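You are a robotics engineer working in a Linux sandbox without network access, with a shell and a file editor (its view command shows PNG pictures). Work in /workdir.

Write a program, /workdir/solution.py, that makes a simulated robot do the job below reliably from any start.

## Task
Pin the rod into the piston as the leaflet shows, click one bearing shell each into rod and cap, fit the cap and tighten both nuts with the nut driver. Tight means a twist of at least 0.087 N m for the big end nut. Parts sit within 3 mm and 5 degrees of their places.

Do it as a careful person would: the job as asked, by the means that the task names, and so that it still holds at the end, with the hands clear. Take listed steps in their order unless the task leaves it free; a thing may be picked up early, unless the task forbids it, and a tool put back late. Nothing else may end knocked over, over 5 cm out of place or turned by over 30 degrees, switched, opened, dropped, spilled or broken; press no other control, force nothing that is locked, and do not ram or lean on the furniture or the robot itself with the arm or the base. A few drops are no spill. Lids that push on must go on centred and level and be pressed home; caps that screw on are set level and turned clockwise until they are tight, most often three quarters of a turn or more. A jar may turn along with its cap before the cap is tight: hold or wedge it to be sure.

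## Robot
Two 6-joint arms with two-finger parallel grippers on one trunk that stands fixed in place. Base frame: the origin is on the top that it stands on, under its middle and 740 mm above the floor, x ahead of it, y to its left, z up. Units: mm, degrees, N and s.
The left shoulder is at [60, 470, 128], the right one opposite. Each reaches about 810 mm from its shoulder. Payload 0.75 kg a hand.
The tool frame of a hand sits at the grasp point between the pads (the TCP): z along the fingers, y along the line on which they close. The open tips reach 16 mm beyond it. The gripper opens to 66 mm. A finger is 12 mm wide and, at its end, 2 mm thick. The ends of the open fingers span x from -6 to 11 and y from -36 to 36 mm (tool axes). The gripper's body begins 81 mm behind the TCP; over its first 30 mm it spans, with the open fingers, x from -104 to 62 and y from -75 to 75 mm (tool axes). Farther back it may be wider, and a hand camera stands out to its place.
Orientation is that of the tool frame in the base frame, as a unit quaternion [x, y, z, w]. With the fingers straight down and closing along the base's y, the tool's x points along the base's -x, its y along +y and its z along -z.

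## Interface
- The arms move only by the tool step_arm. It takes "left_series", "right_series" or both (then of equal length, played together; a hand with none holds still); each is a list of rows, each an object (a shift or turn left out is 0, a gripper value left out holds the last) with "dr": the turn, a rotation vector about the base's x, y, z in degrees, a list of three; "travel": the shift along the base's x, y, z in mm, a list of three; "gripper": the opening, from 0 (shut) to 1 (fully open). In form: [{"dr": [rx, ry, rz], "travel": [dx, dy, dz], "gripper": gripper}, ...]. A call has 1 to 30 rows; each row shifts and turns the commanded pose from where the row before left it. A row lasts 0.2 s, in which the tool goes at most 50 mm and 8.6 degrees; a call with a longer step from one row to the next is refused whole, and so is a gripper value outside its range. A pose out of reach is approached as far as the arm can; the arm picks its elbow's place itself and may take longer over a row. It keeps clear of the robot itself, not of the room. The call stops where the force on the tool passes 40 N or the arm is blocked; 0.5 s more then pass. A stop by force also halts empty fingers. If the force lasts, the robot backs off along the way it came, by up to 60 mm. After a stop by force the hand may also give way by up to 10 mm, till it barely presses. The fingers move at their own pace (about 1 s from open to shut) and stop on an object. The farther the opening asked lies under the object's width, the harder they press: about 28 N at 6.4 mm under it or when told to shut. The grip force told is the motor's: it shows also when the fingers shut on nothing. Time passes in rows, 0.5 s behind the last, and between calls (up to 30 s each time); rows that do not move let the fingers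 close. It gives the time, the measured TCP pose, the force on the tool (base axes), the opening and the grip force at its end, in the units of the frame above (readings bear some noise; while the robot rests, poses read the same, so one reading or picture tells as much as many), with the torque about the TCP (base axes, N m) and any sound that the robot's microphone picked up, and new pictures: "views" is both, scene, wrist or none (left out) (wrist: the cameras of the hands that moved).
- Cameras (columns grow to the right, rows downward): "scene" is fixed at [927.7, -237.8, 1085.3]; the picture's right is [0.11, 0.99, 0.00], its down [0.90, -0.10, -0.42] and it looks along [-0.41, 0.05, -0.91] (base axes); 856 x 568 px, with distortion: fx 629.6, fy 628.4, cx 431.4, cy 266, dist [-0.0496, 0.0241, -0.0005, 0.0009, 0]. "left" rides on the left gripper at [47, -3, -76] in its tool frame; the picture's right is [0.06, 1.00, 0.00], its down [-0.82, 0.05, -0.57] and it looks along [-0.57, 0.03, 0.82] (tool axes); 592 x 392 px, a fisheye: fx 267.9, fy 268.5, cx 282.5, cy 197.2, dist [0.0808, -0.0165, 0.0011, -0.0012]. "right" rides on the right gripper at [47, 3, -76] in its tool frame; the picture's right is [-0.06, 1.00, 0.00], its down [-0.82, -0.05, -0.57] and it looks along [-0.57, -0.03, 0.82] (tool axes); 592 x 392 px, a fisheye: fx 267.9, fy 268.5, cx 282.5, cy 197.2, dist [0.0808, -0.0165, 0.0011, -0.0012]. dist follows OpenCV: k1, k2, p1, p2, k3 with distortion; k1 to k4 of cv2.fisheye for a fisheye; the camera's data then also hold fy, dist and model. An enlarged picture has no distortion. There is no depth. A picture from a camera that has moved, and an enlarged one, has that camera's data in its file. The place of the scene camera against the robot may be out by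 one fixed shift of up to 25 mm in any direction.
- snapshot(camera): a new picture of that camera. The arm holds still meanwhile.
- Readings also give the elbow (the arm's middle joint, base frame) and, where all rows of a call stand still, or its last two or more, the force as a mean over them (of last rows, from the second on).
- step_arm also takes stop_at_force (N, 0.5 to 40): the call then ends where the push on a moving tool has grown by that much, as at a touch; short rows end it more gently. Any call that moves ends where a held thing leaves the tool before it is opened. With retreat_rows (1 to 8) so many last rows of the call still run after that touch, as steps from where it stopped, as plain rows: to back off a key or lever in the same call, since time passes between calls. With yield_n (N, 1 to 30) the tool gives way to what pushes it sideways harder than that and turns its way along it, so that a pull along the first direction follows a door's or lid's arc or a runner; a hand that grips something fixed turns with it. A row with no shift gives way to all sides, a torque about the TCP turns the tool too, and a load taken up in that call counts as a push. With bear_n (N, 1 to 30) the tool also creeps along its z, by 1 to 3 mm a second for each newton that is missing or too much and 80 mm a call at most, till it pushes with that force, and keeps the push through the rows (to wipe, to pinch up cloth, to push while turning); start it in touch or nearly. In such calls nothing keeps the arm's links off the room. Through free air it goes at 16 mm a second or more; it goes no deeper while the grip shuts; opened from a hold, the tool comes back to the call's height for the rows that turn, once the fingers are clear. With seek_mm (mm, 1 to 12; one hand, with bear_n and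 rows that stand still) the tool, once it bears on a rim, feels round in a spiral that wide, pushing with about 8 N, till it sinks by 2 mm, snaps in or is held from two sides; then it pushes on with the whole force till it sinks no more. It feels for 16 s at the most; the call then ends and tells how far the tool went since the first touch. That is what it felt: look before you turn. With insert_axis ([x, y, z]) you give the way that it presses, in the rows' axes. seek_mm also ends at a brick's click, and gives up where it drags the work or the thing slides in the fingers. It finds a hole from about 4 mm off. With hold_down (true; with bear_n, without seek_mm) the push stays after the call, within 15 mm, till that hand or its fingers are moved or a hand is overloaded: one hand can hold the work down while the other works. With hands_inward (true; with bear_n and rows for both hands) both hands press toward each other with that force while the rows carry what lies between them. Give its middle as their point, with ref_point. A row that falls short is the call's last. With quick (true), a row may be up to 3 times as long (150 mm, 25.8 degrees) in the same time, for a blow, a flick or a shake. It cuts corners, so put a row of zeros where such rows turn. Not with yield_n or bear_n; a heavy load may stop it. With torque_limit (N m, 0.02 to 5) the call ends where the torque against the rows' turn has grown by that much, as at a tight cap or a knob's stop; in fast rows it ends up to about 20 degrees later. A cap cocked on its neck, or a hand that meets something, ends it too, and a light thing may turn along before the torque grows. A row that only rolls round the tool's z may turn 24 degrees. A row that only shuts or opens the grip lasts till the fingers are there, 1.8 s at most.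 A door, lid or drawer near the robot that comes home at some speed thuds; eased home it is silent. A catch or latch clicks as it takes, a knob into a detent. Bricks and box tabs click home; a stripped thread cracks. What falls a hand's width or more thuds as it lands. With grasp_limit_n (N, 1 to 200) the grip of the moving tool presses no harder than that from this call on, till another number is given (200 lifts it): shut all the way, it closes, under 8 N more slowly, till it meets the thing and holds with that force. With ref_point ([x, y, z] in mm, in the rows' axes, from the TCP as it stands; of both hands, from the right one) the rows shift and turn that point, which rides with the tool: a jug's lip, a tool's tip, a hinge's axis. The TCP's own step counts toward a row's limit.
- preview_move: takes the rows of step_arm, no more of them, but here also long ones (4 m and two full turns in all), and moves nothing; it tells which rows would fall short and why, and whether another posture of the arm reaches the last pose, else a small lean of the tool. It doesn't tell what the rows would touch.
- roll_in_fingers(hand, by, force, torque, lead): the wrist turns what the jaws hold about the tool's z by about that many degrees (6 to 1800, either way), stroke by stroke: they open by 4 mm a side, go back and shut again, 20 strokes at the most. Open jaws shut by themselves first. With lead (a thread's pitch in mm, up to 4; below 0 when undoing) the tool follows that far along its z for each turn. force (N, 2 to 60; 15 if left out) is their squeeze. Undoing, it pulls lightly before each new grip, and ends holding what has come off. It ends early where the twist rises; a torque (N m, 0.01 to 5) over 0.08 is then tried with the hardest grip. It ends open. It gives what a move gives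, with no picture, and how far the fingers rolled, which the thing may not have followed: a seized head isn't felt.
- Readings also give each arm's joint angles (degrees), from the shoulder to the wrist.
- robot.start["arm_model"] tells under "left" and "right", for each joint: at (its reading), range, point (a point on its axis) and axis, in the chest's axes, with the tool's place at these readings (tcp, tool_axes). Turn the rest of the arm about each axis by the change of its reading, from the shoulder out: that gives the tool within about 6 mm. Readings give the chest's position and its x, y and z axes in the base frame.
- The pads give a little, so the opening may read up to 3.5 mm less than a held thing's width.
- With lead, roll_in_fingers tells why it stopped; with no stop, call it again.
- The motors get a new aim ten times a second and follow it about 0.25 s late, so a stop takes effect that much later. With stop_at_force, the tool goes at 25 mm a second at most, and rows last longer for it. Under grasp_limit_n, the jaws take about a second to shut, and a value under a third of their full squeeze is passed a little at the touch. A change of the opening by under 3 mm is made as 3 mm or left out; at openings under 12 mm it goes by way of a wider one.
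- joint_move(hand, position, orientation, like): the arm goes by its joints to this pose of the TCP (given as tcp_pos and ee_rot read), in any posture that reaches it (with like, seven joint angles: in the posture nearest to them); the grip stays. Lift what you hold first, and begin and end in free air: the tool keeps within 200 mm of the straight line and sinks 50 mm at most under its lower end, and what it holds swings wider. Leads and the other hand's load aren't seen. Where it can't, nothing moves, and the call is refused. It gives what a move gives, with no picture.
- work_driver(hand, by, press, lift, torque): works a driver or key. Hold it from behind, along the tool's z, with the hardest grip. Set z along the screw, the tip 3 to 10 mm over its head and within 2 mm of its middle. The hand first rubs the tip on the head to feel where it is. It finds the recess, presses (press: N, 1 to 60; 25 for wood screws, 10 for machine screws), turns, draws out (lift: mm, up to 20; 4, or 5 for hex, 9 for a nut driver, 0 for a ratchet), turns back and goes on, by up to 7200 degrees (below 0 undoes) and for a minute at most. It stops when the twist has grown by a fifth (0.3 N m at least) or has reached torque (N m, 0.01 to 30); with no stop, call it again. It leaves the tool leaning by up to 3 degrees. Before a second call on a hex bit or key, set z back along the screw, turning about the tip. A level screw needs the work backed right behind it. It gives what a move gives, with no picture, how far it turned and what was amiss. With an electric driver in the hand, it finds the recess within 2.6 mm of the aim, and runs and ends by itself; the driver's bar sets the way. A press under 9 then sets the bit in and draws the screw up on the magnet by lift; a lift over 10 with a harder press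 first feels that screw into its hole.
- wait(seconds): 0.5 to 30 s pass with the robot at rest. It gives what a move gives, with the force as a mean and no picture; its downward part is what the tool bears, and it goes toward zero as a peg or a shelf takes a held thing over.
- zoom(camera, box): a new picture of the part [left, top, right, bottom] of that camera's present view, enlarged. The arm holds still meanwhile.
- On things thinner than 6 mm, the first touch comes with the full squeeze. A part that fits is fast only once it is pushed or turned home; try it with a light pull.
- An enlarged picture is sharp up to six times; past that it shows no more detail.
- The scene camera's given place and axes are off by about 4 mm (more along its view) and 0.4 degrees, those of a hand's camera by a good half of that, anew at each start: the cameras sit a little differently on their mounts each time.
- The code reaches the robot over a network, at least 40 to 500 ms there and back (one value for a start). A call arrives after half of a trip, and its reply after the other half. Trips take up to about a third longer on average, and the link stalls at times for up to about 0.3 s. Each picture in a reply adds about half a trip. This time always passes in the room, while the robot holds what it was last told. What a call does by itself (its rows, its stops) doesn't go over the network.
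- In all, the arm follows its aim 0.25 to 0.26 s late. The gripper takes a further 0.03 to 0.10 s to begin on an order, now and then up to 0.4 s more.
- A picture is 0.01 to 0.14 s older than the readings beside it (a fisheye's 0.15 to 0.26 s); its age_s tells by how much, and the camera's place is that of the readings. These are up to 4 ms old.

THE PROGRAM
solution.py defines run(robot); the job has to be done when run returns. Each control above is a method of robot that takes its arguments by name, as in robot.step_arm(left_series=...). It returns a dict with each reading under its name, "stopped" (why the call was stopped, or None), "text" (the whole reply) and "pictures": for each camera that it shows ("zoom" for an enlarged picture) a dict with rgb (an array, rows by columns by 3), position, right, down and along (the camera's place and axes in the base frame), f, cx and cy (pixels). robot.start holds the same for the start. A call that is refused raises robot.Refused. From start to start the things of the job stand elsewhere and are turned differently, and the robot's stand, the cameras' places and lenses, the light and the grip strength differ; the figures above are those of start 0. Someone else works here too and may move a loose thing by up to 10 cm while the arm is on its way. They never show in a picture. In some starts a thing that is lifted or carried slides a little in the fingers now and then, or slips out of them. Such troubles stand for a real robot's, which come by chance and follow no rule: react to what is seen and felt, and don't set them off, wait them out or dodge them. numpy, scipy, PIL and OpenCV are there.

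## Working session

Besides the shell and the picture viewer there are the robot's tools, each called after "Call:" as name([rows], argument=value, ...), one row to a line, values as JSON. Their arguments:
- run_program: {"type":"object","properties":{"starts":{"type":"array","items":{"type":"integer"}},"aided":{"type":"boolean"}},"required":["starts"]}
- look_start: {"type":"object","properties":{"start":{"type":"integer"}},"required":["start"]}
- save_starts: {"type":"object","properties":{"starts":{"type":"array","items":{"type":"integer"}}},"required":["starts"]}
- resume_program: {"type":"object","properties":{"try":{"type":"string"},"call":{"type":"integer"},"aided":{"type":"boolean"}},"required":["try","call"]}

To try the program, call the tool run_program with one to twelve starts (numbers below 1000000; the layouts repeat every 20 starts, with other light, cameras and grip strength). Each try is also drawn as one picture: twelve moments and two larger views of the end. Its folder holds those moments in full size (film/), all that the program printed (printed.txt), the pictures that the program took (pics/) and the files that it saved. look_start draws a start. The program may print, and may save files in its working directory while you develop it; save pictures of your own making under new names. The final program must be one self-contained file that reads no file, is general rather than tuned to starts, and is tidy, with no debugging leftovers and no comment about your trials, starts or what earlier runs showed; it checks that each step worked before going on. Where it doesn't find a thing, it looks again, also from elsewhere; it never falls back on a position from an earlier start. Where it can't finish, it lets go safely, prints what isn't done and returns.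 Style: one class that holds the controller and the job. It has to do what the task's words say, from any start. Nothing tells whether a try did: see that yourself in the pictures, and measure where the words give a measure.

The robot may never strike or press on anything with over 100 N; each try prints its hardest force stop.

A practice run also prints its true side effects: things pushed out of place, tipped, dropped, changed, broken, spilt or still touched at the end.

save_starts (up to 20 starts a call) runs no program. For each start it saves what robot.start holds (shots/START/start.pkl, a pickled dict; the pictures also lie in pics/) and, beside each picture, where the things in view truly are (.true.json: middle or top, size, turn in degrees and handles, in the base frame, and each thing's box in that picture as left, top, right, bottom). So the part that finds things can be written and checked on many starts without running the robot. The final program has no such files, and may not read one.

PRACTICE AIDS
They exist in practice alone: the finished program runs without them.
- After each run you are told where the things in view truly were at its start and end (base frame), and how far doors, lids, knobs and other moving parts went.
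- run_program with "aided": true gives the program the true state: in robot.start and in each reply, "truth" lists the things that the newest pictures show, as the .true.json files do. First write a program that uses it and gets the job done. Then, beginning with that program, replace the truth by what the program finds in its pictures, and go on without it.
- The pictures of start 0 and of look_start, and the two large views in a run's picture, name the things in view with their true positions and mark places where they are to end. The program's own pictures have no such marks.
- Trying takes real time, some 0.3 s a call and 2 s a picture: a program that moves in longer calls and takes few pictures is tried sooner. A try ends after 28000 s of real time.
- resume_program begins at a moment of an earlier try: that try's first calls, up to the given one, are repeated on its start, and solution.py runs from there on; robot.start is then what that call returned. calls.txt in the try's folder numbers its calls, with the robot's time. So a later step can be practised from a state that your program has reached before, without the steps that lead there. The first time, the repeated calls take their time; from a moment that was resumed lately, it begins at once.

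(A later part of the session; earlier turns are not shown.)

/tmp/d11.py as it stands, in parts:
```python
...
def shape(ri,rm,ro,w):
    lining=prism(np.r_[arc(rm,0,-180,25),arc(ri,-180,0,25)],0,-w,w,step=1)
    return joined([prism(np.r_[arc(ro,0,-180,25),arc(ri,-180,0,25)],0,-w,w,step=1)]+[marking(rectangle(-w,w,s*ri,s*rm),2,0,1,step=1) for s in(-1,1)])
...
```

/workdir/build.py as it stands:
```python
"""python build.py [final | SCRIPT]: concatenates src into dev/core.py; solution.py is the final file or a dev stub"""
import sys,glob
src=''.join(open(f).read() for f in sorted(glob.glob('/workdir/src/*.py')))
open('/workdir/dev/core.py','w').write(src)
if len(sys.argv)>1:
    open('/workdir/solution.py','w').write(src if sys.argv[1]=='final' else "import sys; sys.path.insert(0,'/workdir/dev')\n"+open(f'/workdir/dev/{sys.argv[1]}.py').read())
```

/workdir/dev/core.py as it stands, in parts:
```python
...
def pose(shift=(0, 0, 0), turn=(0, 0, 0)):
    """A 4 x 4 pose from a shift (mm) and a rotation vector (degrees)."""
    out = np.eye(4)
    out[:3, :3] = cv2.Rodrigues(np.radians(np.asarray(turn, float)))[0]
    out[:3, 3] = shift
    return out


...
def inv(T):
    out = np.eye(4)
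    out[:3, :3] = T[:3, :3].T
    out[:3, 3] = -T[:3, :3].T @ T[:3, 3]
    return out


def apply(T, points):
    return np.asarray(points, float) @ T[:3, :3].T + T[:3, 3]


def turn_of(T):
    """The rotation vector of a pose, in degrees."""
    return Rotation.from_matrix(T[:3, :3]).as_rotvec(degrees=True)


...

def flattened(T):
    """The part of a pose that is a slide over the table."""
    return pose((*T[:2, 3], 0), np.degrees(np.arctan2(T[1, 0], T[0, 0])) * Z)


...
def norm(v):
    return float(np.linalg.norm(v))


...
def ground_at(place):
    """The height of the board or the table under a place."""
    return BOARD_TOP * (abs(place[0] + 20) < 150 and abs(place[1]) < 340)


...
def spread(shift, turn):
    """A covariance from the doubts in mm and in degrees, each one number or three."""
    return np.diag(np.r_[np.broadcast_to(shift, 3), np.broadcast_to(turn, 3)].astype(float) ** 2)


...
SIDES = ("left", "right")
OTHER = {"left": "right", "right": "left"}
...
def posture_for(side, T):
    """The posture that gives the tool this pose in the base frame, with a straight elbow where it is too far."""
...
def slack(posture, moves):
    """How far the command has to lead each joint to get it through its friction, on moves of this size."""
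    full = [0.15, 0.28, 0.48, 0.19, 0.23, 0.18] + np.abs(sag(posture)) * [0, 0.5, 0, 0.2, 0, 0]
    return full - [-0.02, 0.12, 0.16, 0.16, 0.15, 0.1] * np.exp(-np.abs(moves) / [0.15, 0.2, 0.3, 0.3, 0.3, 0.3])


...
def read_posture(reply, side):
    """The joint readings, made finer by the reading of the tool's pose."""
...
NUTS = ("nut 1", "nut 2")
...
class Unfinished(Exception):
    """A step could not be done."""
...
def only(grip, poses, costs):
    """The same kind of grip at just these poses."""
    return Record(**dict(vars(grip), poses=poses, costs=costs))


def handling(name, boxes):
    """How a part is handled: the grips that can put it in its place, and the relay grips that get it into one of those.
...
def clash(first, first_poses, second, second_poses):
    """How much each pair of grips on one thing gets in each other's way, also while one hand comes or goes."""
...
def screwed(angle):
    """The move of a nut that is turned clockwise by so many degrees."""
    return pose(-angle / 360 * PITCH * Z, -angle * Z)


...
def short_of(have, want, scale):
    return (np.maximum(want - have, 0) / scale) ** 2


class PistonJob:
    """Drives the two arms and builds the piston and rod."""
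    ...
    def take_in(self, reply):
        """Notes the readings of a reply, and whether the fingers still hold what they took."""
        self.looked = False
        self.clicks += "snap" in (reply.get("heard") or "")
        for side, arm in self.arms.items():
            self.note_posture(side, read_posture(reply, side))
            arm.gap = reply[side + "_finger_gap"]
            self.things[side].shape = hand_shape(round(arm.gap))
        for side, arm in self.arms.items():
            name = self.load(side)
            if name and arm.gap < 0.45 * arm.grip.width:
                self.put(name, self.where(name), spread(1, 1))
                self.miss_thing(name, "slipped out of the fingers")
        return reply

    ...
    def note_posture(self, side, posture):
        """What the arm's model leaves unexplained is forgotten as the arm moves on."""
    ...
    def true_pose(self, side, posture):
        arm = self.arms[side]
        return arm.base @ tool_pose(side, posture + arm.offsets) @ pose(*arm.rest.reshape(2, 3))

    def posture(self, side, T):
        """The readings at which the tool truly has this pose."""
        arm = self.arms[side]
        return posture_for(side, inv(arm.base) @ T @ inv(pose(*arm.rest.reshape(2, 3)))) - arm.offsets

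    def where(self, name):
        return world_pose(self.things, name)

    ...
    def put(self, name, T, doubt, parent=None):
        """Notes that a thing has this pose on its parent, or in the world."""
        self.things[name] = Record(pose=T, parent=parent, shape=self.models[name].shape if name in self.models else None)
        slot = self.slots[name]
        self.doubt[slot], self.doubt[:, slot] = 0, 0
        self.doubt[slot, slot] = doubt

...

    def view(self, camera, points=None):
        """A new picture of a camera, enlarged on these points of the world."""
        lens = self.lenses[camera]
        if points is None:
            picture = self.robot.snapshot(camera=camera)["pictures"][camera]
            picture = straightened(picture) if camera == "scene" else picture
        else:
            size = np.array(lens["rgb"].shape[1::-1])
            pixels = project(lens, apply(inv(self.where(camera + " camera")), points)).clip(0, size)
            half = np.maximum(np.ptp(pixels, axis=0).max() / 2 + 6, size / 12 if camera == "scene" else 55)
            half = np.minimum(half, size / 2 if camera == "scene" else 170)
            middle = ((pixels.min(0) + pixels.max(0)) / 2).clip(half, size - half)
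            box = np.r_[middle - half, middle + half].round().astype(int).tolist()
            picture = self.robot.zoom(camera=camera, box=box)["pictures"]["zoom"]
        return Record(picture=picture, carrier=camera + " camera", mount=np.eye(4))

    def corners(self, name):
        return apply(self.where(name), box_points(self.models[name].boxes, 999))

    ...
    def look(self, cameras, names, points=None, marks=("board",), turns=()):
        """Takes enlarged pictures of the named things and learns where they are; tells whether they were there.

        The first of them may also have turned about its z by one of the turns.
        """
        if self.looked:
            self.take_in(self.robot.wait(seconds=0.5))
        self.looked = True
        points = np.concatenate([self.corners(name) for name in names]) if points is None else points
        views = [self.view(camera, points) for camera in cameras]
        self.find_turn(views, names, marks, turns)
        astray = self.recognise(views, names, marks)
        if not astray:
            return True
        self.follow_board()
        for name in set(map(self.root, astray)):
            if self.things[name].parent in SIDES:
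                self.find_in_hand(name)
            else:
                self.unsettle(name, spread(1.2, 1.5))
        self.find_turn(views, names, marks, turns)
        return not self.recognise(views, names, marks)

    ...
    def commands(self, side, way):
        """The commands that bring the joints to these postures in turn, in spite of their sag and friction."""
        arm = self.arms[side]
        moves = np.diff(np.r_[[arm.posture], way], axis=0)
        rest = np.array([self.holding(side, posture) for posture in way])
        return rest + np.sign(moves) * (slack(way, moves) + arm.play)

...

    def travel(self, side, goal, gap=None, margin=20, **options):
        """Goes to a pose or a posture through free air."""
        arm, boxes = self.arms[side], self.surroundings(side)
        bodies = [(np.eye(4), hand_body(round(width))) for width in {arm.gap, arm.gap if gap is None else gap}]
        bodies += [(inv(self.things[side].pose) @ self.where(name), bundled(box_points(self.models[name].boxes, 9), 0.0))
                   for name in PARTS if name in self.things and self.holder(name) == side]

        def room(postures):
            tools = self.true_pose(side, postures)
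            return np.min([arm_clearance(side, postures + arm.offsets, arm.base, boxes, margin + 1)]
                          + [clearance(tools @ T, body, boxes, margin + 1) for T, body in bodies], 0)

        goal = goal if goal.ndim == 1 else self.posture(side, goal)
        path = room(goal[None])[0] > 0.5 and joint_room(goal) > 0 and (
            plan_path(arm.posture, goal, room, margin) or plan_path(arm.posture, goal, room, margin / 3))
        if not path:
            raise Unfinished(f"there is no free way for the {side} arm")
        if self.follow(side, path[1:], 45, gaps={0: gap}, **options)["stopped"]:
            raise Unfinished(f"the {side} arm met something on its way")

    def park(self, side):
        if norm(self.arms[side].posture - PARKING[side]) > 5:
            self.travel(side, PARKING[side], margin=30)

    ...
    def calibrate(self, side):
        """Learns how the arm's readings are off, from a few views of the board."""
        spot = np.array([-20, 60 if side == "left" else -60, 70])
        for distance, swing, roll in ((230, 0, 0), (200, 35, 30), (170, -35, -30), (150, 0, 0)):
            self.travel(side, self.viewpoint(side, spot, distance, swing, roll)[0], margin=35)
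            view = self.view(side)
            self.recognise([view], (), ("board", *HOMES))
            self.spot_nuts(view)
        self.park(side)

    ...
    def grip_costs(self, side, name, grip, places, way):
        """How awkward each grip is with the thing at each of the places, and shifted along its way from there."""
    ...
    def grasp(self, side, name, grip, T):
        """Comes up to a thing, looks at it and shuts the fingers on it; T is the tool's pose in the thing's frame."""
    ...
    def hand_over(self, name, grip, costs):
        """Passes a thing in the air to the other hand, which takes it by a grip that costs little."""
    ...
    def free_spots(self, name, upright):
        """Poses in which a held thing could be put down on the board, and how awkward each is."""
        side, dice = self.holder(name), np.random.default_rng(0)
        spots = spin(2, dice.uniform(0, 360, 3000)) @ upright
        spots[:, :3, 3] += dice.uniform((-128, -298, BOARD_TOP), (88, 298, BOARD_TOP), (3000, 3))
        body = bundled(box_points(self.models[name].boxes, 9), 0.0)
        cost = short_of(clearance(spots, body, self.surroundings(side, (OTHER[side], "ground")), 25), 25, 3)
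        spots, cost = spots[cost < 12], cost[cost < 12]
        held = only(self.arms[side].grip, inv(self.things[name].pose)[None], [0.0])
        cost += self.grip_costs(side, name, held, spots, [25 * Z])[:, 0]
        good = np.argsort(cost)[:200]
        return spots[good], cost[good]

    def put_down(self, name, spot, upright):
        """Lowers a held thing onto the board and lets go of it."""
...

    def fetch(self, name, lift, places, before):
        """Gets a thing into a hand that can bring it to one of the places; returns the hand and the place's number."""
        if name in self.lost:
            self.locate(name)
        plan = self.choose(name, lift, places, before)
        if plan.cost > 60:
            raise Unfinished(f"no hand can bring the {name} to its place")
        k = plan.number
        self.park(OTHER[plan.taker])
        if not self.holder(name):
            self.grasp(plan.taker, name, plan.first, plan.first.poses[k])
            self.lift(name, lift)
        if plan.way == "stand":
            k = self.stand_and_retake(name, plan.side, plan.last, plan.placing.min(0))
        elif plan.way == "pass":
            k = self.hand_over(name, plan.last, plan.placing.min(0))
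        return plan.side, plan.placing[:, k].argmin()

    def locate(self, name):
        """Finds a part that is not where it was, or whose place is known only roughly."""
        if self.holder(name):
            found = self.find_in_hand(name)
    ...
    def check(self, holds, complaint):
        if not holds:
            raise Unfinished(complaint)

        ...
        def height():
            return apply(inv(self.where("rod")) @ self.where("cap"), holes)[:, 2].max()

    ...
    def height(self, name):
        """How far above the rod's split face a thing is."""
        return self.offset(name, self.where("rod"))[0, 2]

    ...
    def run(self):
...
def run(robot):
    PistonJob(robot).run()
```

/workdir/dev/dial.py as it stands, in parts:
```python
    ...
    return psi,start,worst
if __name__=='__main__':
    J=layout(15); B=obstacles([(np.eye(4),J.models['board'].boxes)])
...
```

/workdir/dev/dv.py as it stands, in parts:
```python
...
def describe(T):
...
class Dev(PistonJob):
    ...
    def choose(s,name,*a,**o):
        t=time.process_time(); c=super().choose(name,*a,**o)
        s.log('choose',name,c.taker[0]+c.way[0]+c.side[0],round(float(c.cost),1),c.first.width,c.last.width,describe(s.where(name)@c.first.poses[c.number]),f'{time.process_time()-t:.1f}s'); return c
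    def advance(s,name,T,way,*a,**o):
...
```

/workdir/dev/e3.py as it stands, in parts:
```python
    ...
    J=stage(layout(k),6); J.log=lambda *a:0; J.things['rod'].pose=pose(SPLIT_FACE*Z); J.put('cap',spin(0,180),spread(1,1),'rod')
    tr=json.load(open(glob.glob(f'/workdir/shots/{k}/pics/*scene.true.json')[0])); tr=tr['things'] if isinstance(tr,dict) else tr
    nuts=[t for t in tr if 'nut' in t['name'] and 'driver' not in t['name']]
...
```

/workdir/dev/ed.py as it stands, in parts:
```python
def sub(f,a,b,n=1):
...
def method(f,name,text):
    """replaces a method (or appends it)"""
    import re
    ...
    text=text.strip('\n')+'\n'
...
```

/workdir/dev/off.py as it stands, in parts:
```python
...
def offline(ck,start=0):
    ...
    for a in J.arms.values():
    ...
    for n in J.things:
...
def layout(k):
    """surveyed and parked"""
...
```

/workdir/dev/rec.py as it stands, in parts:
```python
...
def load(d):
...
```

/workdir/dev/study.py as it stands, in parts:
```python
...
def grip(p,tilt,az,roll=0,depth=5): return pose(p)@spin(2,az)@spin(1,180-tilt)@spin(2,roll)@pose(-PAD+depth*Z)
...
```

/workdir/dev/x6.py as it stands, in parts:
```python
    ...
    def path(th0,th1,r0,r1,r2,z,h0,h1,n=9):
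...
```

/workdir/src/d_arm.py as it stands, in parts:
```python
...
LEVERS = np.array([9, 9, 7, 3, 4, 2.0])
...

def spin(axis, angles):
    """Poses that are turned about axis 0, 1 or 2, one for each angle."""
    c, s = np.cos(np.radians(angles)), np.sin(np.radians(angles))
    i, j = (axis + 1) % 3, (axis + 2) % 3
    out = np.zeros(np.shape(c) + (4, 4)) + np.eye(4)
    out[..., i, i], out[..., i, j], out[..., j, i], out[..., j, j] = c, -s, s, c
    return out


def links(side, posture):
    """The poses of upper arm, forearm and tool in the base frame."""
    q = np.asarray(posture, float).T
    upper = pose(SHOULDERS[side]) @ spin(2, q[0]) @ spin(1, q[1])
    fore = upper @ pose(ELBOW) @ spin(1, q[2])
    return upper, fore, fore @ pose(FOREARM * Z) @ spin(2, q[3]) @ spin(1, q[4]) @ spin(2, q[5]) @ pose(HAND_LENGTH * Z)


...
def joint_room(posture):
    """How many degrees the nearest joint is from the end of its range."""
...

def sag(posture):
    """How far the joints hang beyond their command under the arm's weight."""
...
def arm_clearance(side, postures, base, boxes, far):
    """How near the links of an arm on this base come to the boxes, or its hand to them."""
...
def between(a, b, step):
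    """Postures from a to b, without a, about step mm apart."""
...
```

View /workdir/pics/m.png

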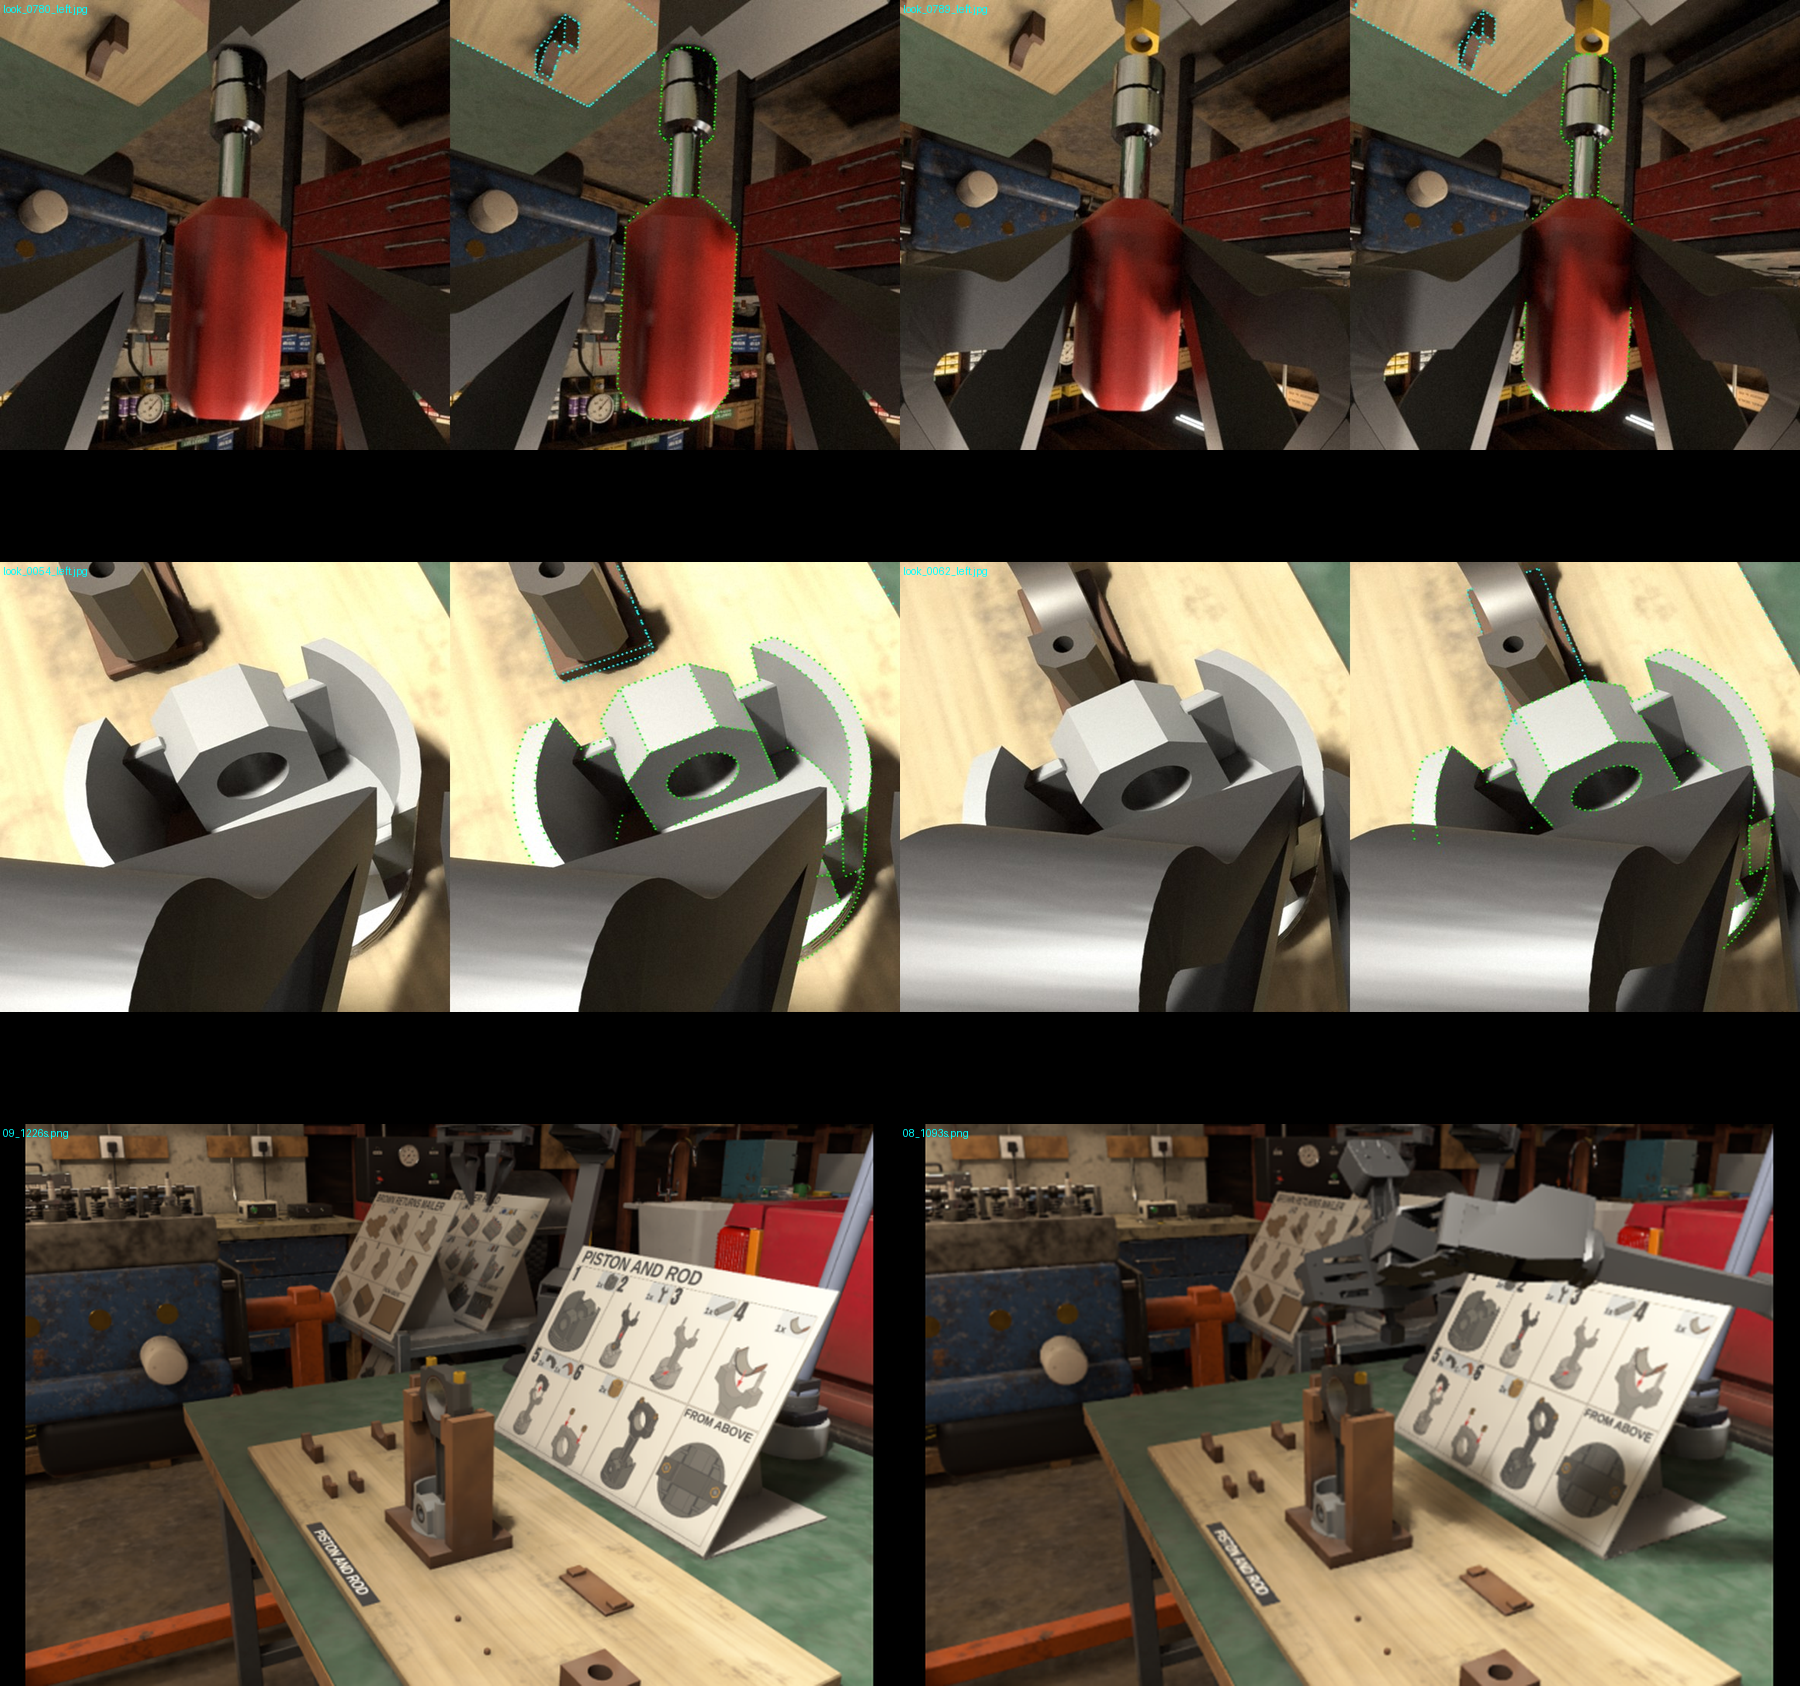

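```bash
cd /workdir/dev; cat > /tmp/p1.py <<'E'
import sys; sys.path.insert(0,'/workdir/dev')
from off import *
from rec import load
def go(run,ck,n,side,name):
    J=offline(f'/workdir/runs/{run}/{ck}'); L=load('/workdir/runs/'+run)
    k=n-1
    while L[k][1]=='zoom': k-=1
    kw=L[k][2]; C=pose(kw['position'],Rotation.from_quat(kw['orientation']).as_rotvec(degrees=True))
    q=read_posture(L[k][3],side); T0=J.true_pose(side,q); print('start',describe(T0), q)
    rows=L[n][2][side+'_series']
    for i,r in enumerate(rows[:12]):
        C=pose(C[:3,3]+r['travel'],turn_of(pose(turn=r['dr'])@C))
        c=posture_for(side,C); rest=c+sag(c)+J.arms[side].bias*0; sl=slack(q,np.ones(6))
        q=np.clip(q,rest-sl,rest+sl)
        T=J.true_pose(side,q); print(i+1,describe(T),'lean %.0f'%np.degrees(np.arccos((T@inv(T0))[2,2])),'tip',apply(T@inv(T0),name))
    print('end',describe(J.true_pose(side,read_posture(L[n][3],side))))
go('056_start20','ck_s12.pkl',790,'left',(0,-31,208))
go('056_start25','ck_s1.pkl',63,'left',(-85,276,40))
E
python /tmp/p1.py
```

```text
start tilt 55 head -48 x [-0.38  0.43 -0.82] at [ -1. -31. 267.] [-43.54  35.7   45.69  -3.51  43.43   2.26]
1 tilt 55 head -48 x [-0.37  0.43 -0.82] at [  1. -27. 273.] lean 1 tip [  2.47 -26.81 214.78]
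2 tilt 56 head -48 x [-0.35  0.43 -0.83] at [  3. -21. 279.] lean 2 tip [  5.77 -21.31 220.66]
3 tilt 56 head -49 x [-0.34  0.45 -0.83] at [  8. -11. 280.] lean 2 tip [ 10.67 -10.54 221.65]
4 tilt 56 head -49 x [-0.32  0.46 -0.83] at [ 14.   4. 282.] lean 3 tip [ 17.68   5.06 223.31]
5 tilt 56 head -49 x [-0.29  0.48 -0.83] at [ 22.  24. 284.] lean 4 tip [ 26.5   25.9  226.01]
6 tilt 56 head -50 x [-0.26  0.51 -0.82] at [ 31.  49. 284.] lean 6 tip [ 36.82  52.21 225.88]
7 tilt 54 head -51 x [-0.27  0.54 -0.8 ] at [ 35.  65. 266.] lean 6 tip [ 40.05  69.45 207.84]
8 tilt 52 head -52 x [-0.27  0.56 -0.78] at [ 39.  81. 253.] lean 6 tip [ 43.25  86.61 194.94]
9 tilt 49 head -56 x [-0.27  0.61 -0.74] at [ 44. 115. 222.] lean 8 tip [ 46.15 122.84 164.17]
10 tilt 47 head -60 x [-0.26  0.64 -0.72] at [ 45. 149. 194.] lean 9 tip [ 45.41 158.21 136.24]
11 tilt 46 head -65 x [-0.24  0.65 -0.72] at [ 42. 181. 171.] lean 9 tip [ 41.76 190.08 113.06]
12 tilt 47 head -69 x [-0.22  0.64 -0.73] at [ 38. 209. 153.] lean 8 tip [ 36.88 217.07  95.37]
end tilt 52 head -52 x [-0.28  0.56 -0.78] at [ 38.  78. 252.]
start tilt 49 head -117 x [-0.29 -0.58  0.76] at [-109.  306.   95.] [ -7.28  19.6  104.55 -46.79  80.75 -53.21]
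1 tilt 48 head -117 x [-0.35 -0.57  0.74] at [-107.  304.   98.] lean 3 tip [-81.5  273.14  44.35]
2 tilt 47 head -117 x [-0.41 -0.55  0.72] at [-105.  303.   98.] lean 6 tip [-78.47 270.74  46.43]
3 tilt 45 head -117 x [-0.49 -0.53  0.69] at [-103.  301.  100.] lean 10 tip [-74.84 267.71  49.23]
4 tilt 43 head -117 x [-0.58 -0.5   0.65] at [-101.  299.  101.] lean 14 tip [-70.33 263.77  53.18]
5 tilt 40 head -116 x [-0.68 -0.44  0.58] at [-97. 297. 104.] lean 20 tip [-65.19 258.46  58.7 ]
6 tilt 38 head -115 x [-0.74 -0.4   0.54] at [-94. 295. 106.] lean 24 tip [-62.15 254.91  62.47]
7 tilt 37 head -114 x [-0.79 -0.36  0.49] at [-92. 293. 108.] lean 27 tip [-59.31 251.32  66.28]
8 tilt 35 head -113 x [-0.84 -0.32  0.43] at [-89. 290. 111.] lean 31 tip [-56.53 246.55  71.29]
9 tilt 33 head -112 x [-0.89 -0.27  0.37] at [-86. 287. 114.] lean 34 tip [-53.96 241.75  76.29]
10 tilt 30 head -108 x [-0.93 -0.22  0.28] at [-86. 273. 123.] lean 39 tip [-52.3  226.85  87.52]
11 tilt 27 head -101 x [-0.97 -0.16  0.18] at [-85. 256. 136.] lean 45 tip [-51.11 208.56 103.02]
12 tilt 26 head -91 x [-0.99 -0.09  0.05] at [-85. 236. 153.] lean 52 tip [-51.29 186.87 123.41]
end tilt 36 head -114 x [-0.82 -0.34  0.46] at [-90. 292. 109.]
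```

```bash
cd /workdir
cd dev; python - <<'E'
from ed import *
sub('e','''        self.looked = False
''','')
sub('e','''        if self.looked:
            self.take_in(self.robot.wait(seconds=0.5))
        self.looked = True
''','''        self.pause()
''')
sub('e','''    def view(self, camera, points=None):''','''    def pause(self):
        """Lets the arms come to rest, since pictures are older than the readings."""
        self.take_in(self.robot.wait(seconds=0.5))

    def view(self, camera, points=None):''')
sub('e','''            self.take_in(self.robot.wait(seconds=0.5))
            return side''','''            self.pause()
            return side''')
sub('e','''margin=35)
            view = self.view(side)''','''margin=35)
            self.pause()
            view = self.view(side)''')
sub('e','''        def room(postures):
            tools = self.true_pose(side, postures)
            return np.min([arm_clearance(side, postures + arm.offsets, arm.base, boxes, margin + 1)]
''','''        def level(postures):
            """The piston hangs by the rim of its skirt, so it has to stay upright."""
            if self.load(side) != "piston":
                return postures
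            held = self.things["piston"].pose
            return self.posture(side, flattened(self.true_pose(side, postures) @ held, 1) @ inv(held))

        def room(postures):
            postures = level(postures)
            tools = self.true_pose(side, postures)
            return np.min([arm_clearance(side, postures + arm.offsets, arm.base, boxes, margin + 1), 30 * joint_room(postures)]
''')
sub('e','''        if self.follow(side, path[1:], 45, gaps={0: gap}, **options)["stopped"]:''','''        way = level(np.concatenate([between(a, b, 14) for a, b in zip(path, path[1:])]))
        if self.follow(side, way, 30 if self.load(side) else 45, gaps={0: gap})["stopped"]:''')
sub('e','def travel(self, side, goal, gap=None, margin=20, **options):','def travel(self, side, goal, gap=None, margin=20):')
sub('a','''def flattened(T):
    """The part of a pose that is a slide over the table."""
    return pose((*T[:2, 3], 0), np.degrees(np.arctan2(T[1, 0], T[0, 0])) * Z)
''','''def spin(axis, angles):
    """Poses that are turned about axis 0, 1 or 2, one for each angle."""
    c, s = np.cos(np.radians(angles)), np.sin(np.radians(angles))
    i, j = (axis + 1) % 3, (axis + 2) % 3
    out = np.zeros(np.shape(c) + (4, 4)) + np.eye(4)
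    out[..., i, i], out[..., i, j], out[..., j, i], out[..., j, j] = c, -s, s, c
    return out


def flattened(T, height=0):
    """The part of a pose that is a slide over the table, with this share of its height."""
    out = spin(2, np.degrees(np.arctan2(T[..., 1, 0] - T[..., 0, 1], T[..., 0, 0] + T[..., 1, 1])))
    out[..., :3, 3] = T[..., :3, 3] * [1, 1, height]
    return out
''')
s=open('/workdir/src/d_arm.py').read(); i=s.index('def spin('); j=s.index('def links('); open('/workdir/src/d_arm.py','w').write(s[:i]+s[j:])
E
cat > dry.py <<'E'
"""kinematic dry run of the whole job"""
from off import *
import json
class Dry(Dev):
    quiet=True
    def log(s,*a):
        l=' '.join(map(str,a)); s.lines.append(l)
        if not s.quiet: print(l,flush=True)
    def at(s,side,q):
        if joint_room(q)<0: s.log('WARN range',side,q)
        s.note_posture(side,np.array(q)); return dict(stopped=None)
    def follow(s,side,corners,step,gaps={},**o):
        c=np.array([s.arms[side].posture,*corners]); s.length+=np.linalg.norm(np.diff(c,axis=0)*LEVERS,axis=1).sum()
        if np.abs(np.diff(c,axis=0)).max()>40: s.log('WARN jump')
        if gaps.get(0) is not None: s.arms[side].gap=gaps[0]
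        return s.at(side,corners[-1])
    def move(s,side,goal,push=None): return s.at(side,s.posture(side,goal))
    def play(s,side,commands,*a,**o): return s.at(side,commands[-1]+sag(commands[-1]))
    def bear(s,*a,**o): pass
    def pause(s): pass
    def follow_board(s): pass
    def find_leaflet(s,v): pass
    def view(s,*a): pass
    def look(s,*a,**o): return True
    def save(s,t): pass
    def locate(s,name): s.lost.discard(name)
    def prepare(s): pass
    def fingers(s,side,gap,force=200):
        a=s.arms[side]; a.gap=a.grip.width-1.5 if gap==0 and a.grip else gap; return a.gap
    def settle(s,side,goal,*a,**o): s.move(side,goal); return 0
    def press_shell(s,name,host): super().press_shell(name,host); return True
    def stroke(s,*a): return 30
    def look_at_stud(s,cameras,end,names,*a):
        if names==['driver'] and s.things['driver'].parent=='rod' and s.height('driver')<24.85:
            s.things['driver'].pose=s.things['driver'].pose@screwed(-min(40,(24.85-s.height('driver'))*360))
        return True
    def offset(s,*a): return PistonJob.offset(s,*a)
    def rod_offset(s): return PistonJob.rod_offset(s)
    def advance(s,*a,**o): return PistonJob.advance(s,*a,**o)
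def dry(k,quiet=True):
    J=layout(k); J.__class__=Dry; del J.log; J.lines=[]; J.length=0; J.quiet=quiet
    tr=json.load(open(glob.glob(f'/workdir/shots/{k}/pics/*scene.true.json')[0]))['things']
    P=[(apply(inv(BOARD[k]),t['centre']),t['yaw']) for t in tr if t['name']=='big end nut']
    yaw=turn_of(BOARD[k])[2]
    for (p,y),n in zip(P,NUTS): J.put(n,pose((*p[:2],ground_at(p)),(0,0,y-yaw)),spread(1,1))
    return J
if __name__=='__main__':
    a,b=map(int,sys.argv[1].split('-')); import io,contextlib
    for k in (map(int,sys.argv[2].split(',')) if len(sys.argv)>2 else range(20)):
        J=dry(k,len(sys.argv)<4); t=time.time()
        if a>1: J.things['piston'].pose=spin(2,180)
        if a>2: J.things['rod'].pose=pose(166*Z)
        if a>4: J.put('pin',pose(46*Z),spread(1,1),'piston')
        if a>5: J.put('shell 2',np.eye(4),spread(1,1),'rod')
        if a>6: J.put('shell 1',np.eye(4),spread(1,1),'cap')
        if a>7: J.put('cap',spin(0,180),spread(1,1),'rod')
        J.done=a; J.stop_at=b+1
        with contextlib.redirect_stdout(io.StringIO() if J.quiet else sys.stdout): J.run()
        print(k,'done' if J.done>b else f'FAILED {J.done}',f'{time.time()-t:.0f}s len {J.length/1000:.1f}',' | '.join(' '.join(l.split()[1:l.split().index(next(w for w in l.split()[1:] if '.' in w))+1]) for l in J.lines if l.startswith('choose')),*{l[:110] for l in J.lines if l.startswith(('WARN','TROUBLE'))},flush=True)
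E
cd ..; python build.py full; cd dev; timeout 500 python dry.py 1-1
```

```text
Traceback (most recent call last):
  File "/workdir/dev/dry.py", line 48, in <module>
    a,b=map(int,sys.argv[1].split('-')); import io,contextlib
                ^^^
NameError: name 'sys' is not defined. Did you forget to import 'sys'?
```

```bash
cd /workdir/dev; sed -i 's/^import json/import json,sys/' dry.py; timeout 570 python dry.py 1-1
```

```text
0 done 5s len 6.8 piston lsl 13.6
1 done 9s len 6.5 piston rsr 12.8
2 done 16s len 5.5 piston rsr 12.9
3 done 16s len 6.1 piston rsr 12.8
4 FAILED 1 67s len 2.3 piston rsr 12.8 | piston rsr 10.4 | piston rsr 10.4 | piston rsr 10.4 TROUBLE Unfinished('there is no free way for the right arm') travel:1556 < travel:58 < put_down:1727 < stand_a
5 done 6s len 5.2 piston lsl 12.9
6 done 4s len 4.5 piston lsl 13.6
7 done 15s len 6.1 piston rsr 12.8
8 done 16s len 6.1 piston rsr 12.8
9 done 5s len 5.8 piston lsl 12.7
10 done 14s len 5.6 piston rsr 14.8
11 done 5s len 6.9 piston lsl 13.1
12 FAILED 1 19s len 6.4 piston rsr 12.9 | piston rsr 10.5 | piston rsr 10.5 | piston rsr 10.5 TROUBLE Unfinished('there is no free way for the right arm') travel:1556 < travel:58 < grasp:1624 < stand_and_
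13 done 18s len 8.0 piston rsr 12.8
14 done 15s len 5.9 piston rsr 12.8
15 done 5s len 6.0 piston lsl 12.5
16 FAILED 1 4s len 1.7 piston rsr 11.8 | piston rsr 9.9 | piston rsr 9.9 | piston rsr 9.9 TROUBLE Unfinished('there is no place to stand the piston') stand_and_retake:1741 < fetch:1803 < turn_piston:1
17 done 17s len 5.7 piston rsr 13.3
18 done 11s len 5.9 piston rsr 13.0
19 done 3s len 6.3 piston lsl 13.6
```

```bash
cd /workdir/dev; python - <<'E'
from ed import *
method('f','stand_and_retake','''
    def stand(self, name, endings):
        """Stands a held thing on the board where it is easy to take again for one of the endings."""
        upright = self.handling[name].upright
        spots, cost = self.free_spots(name, upright)
        retaking = []
        for ending in endings:
            few = np.argsort(ending.costs)[:6]
            grip = only(ending.grip, ending.grip.poses[few], ending.costs[few])
            retaking.append(self.grip_costs(ending.side, name, grip, spots, [25 * Z]) + (ending.side != self.holder(name))
                            + self.effort(ending.side, spots[:, None] @ grip.poses, ending.postures[few]))
        cost += np.concatenate(retaking, 1).min(1)
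        self.check(cost.min() < 60, f"there is no place to stand the {name}")
        self.put_down(name, spots[cost.argmin()], upright)
''')
method('f','choose','''
    def effort(self, side, poses, postures):
        """How far an arm has to go from poses to postures, as a cost; a wrist that must swing round counts the most."""
        moves = self.posture(side, poses.reshape(-1, 4, 4)).reshape(*poses.shape[:-2], 6) - postures
        return np.linalg.norm(moves * LEVERS, axis=-1) / 500 + short_of(150, np.abs(moves).max(-1), 30)

    def endings(self, name, kinds, places, before):
        """For each hand and kind of grip, what it costs at least to bring a thing to one of the places, and how."""
        out = []
        for side, grip in kinds:
            costs = self.grip_costs(side, name, grip, places, before)
            best = costs.argmin(0)
            out.append(Record(side=side, grip=grip, costs=costs.min(0), best=best,
                              postures=self.posture(side, np.array(places)[best] @ grip.poses)))
        return out

    def choose(self, name, lift, places, before):
        """The easiest way to get a thing to one of the places: which hand takes it how, and whether it is handed on.

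        The shifts of lift lead it off its place, those of before off the new one.
        """
        how, holder, here = self.handling[name], self.holder(name), self.where(name)
        endings = self.endings(name, itertools.product(SIDES, how.final), places, before)
        if holder:
            held = only(self.arms[holder].grip, inv(self.things[name].pose)[None], np.zeros(1))
            relays = [(holder, held)]
            direct = self.endings(name, relays * any(self.arms[holder].grip is kind for kind in how.final), places, before)
        else:
            relays, direct = itertools.product(SIDES, how.relays), endings

        def taking(side, grip):
            return np.zeros(1) if holder else self.grip_costs(side, name, grip, [here], lift)[0]

        options = [(ending.side, ending.grip, "direct", ending, taking(ending.side, ending.grip) + ending.costs
                    + self.effort(ending.side, here @ ending.grip.poses, ending.postures)) for ending in direct]
        for side, grip in relays:
            costs = taking(side, grip)
            if how.upright is not None:
                options.append((side, grip, "stand", endings, costs + min(ending.costs.min() for ending in endings) + 12))
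            for ending in endings:
                if how.upright is None and ending.side != side:
                    i, j = np.argsort(costs)[:24], np.argsort(ending.costs)[:24]
                    passing = np.full(len(costs), np.inf)
                    passing[i] = (ending.costs[j] + clash(grip, grip.poses[i], ending.grip, ending.grip.poses[j])).min(1)
                    options.append((side, grip, "pass", ending, costs + passing + 7))
        side, grip, way, then, costs = min(options, key=lambda option: option[-1].min())
        return Record(side=side, grip=grip, way=way, then=then, number=costs.argmin(), cost=costs.min())
''')
method('f','fetch','''
    def fetch(self, name, lift, places, before):
        """Gets a thing into a hand that can bring it to one of the places; returns the hand and the place's number."""
        if name in self.lost:
            self.locate(name)
        for _ in range(4):
            plan = self.choose(name, lift, places, before)
            if plan.cost > 60:
                break
            self.park(OTHER[plan.side])
            if not self.holder(name):
                self.grasp(plan.side, name, plan.grip, plan.grip.poses[plan.number])
                self.lift(name, lift)
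            if plan.way == "direct":
                return plan.side, plan.then.best[plan.number]
            if plan.way == "pass":
                return plan.then.side, plan.then.best[self.hand_over(name, plan.then.grip, plan.then.costs)]
            self.stand(name, plan.then)
            lift = [25 * Z]
        raise Unfinished(f"no hand can bring the {name} to its place")
''')
sub('f','''        good = np.argsort(cost)[:200]
''','''        cost += self.effort(side, spots @ held.poses[0], self.arms[side].posture)
        good = np.argsort(cost)[:400]
''')
sub('dv',"c.taker[0]+c.way[0]+c.side[0],round(float(c.cost),1),c.first.width,c.last.width,describe(s.where(name)@c.first.poses[c.number])","c.side[0]+c.way[0],round(float(c.cost),1),c.grip.width,describe(s.where(name)@c.grip.poses[c.number])")
E
cd ..; python build.py full; cd dev; timeout 570 python dry.py 1-1
```

```text
0 done 10s len 9.5 piston ls 17.6 | piston ls 14.8 | piston ld 5.1
1 done 8s len 7.1 piston rs 16.8 | piston rs 14.4 | piston rd 3.4
2 done 11s len 5.5 piston rs 16.9 | piston rd 3.6
3 done 11s len 6.1 piston rs 16.8 | piston rd 3.5
4 FAILED 1 48s len 2.3 piston rs 16.8 | piston rs 14.4 | piston rs 14.4 | piston rs 14.4 TROUBLE Unfinished('there is no free way for the right arm') travel:1556 < travel:58 < put_down:1728 < stand:1
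5 done 5s len 5.2 piston ls 16.9 | piston ld 4.2
6 done 4s len 5.2 piston ls 17.6 | piston ld 3.4
7 done 14s len 7.0 piston rs 16.8 | piston rs 14.4 | piston rd 3.9
8 done 13s len 6.1 piston rs 16.8 | piston rd 11.3
9 done 4s len 5.8 piston ls 16.7 | piston ld 3.0
10 FAILED 1 20s len 7.2 piston rs 18.8 | piston rs 15.4 | piston rs 15.4 | piston rs 15.4 | piston rs 15.4 | piston rs 15.4 | piston rs 15.4 | piston rs 15.4 | piston rs 15.4 | piston rs 15.4 | piston rs 15.4 | piston rs 15.4 | piston rs 15.4 | piston rs 15.4 | piston rs 15.4 | piston rs 15.4 TROUBLE Unfinished('no hand can bring the piston to its place') fetch:1825 < turn_piston:1900 < logged:68
11 FAILED 1 30s len 1.9 piston ls 17.1 | piston ls 14.5 | piston ls 14.5 | piston ls 14.5 TROUBLE Unfinished('there is no free way for the left arm') travel:1556 < travel:58 < put_down:1728 < stand:17
12 FAILED 1 20s len 6.8 piston rs 16.9 | piston rs 14.5 | piston rs 14.5 | piston rs 14.5 | piston rs 14.5 | piston rs 14.5 | piston rs 14.5 | piston rs 14.5 | piston rs 14.5 | piston rs 14.5 | piston rs 14.5 | piston rs 14.5 | piston rs 14.5 | piston rs 14.5 | piston rs 14.5 | piston rs 14.5 TROUBLE Unfinished('no hand can bring the piston to its place') fetch:1825 < turn_piston:1900 < logged:68
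13 done 12s len 8.0 piston rs 16.8 | piston rd 7.3
14 FAILED 1 20s len 6.9 piston rs 16.8 | piston rs 14.4 | piston rs 14.4 | piston rs 14.4 | piston rs 14.4 | piston rs 14.4 | piston rs 14.4 | piston rs 14.4 | piston rs 14.4 | piston rs 14.4 | piston rs 14.4 | piston rs 14.4 | piston rs 14.4 | piston rs 14.4 | piston rs 14.4 | piston rs 14.4 TROUBLE Unfinished('no hand can bring the piston to its place') fetch:1825 < turn_piston:1900 < logged:68
15 done 3s len 6.0 piston ls 16.5 | piston ld 2.9
16 FAILED 1 3s len 1.7 piston rs 15.8 | piston rs 13.9 | piston rs 13.9 | piston rs 13.9 TROUBLE Unfinished('there is no place to stand the piston') check:1895 < stand:1747 < fetch:1823 < turn_piston
17 FAILED 1 39s len 2.7 piston rs 17.3 | piston rs 14.6 | piston rs 14.6 | piston rs 14.6 TROUBLE Unfinished('there is no free way for the right arm') travel:1556 < travel:58 < put_down:1728 < stand:1
18 FAILED 1 35s len 3.0 piston rs 17.0 | piston rs 14.5 | piston rs 14.5 | piston rs 14.5 TROUBLE Unfinished('there is no free way for the right arm') travel:1556 < travel:58 < put_down:1728 < stand:1
19 done 4s len 7.1 piston ls 17.6 | piston ld 3.4
```

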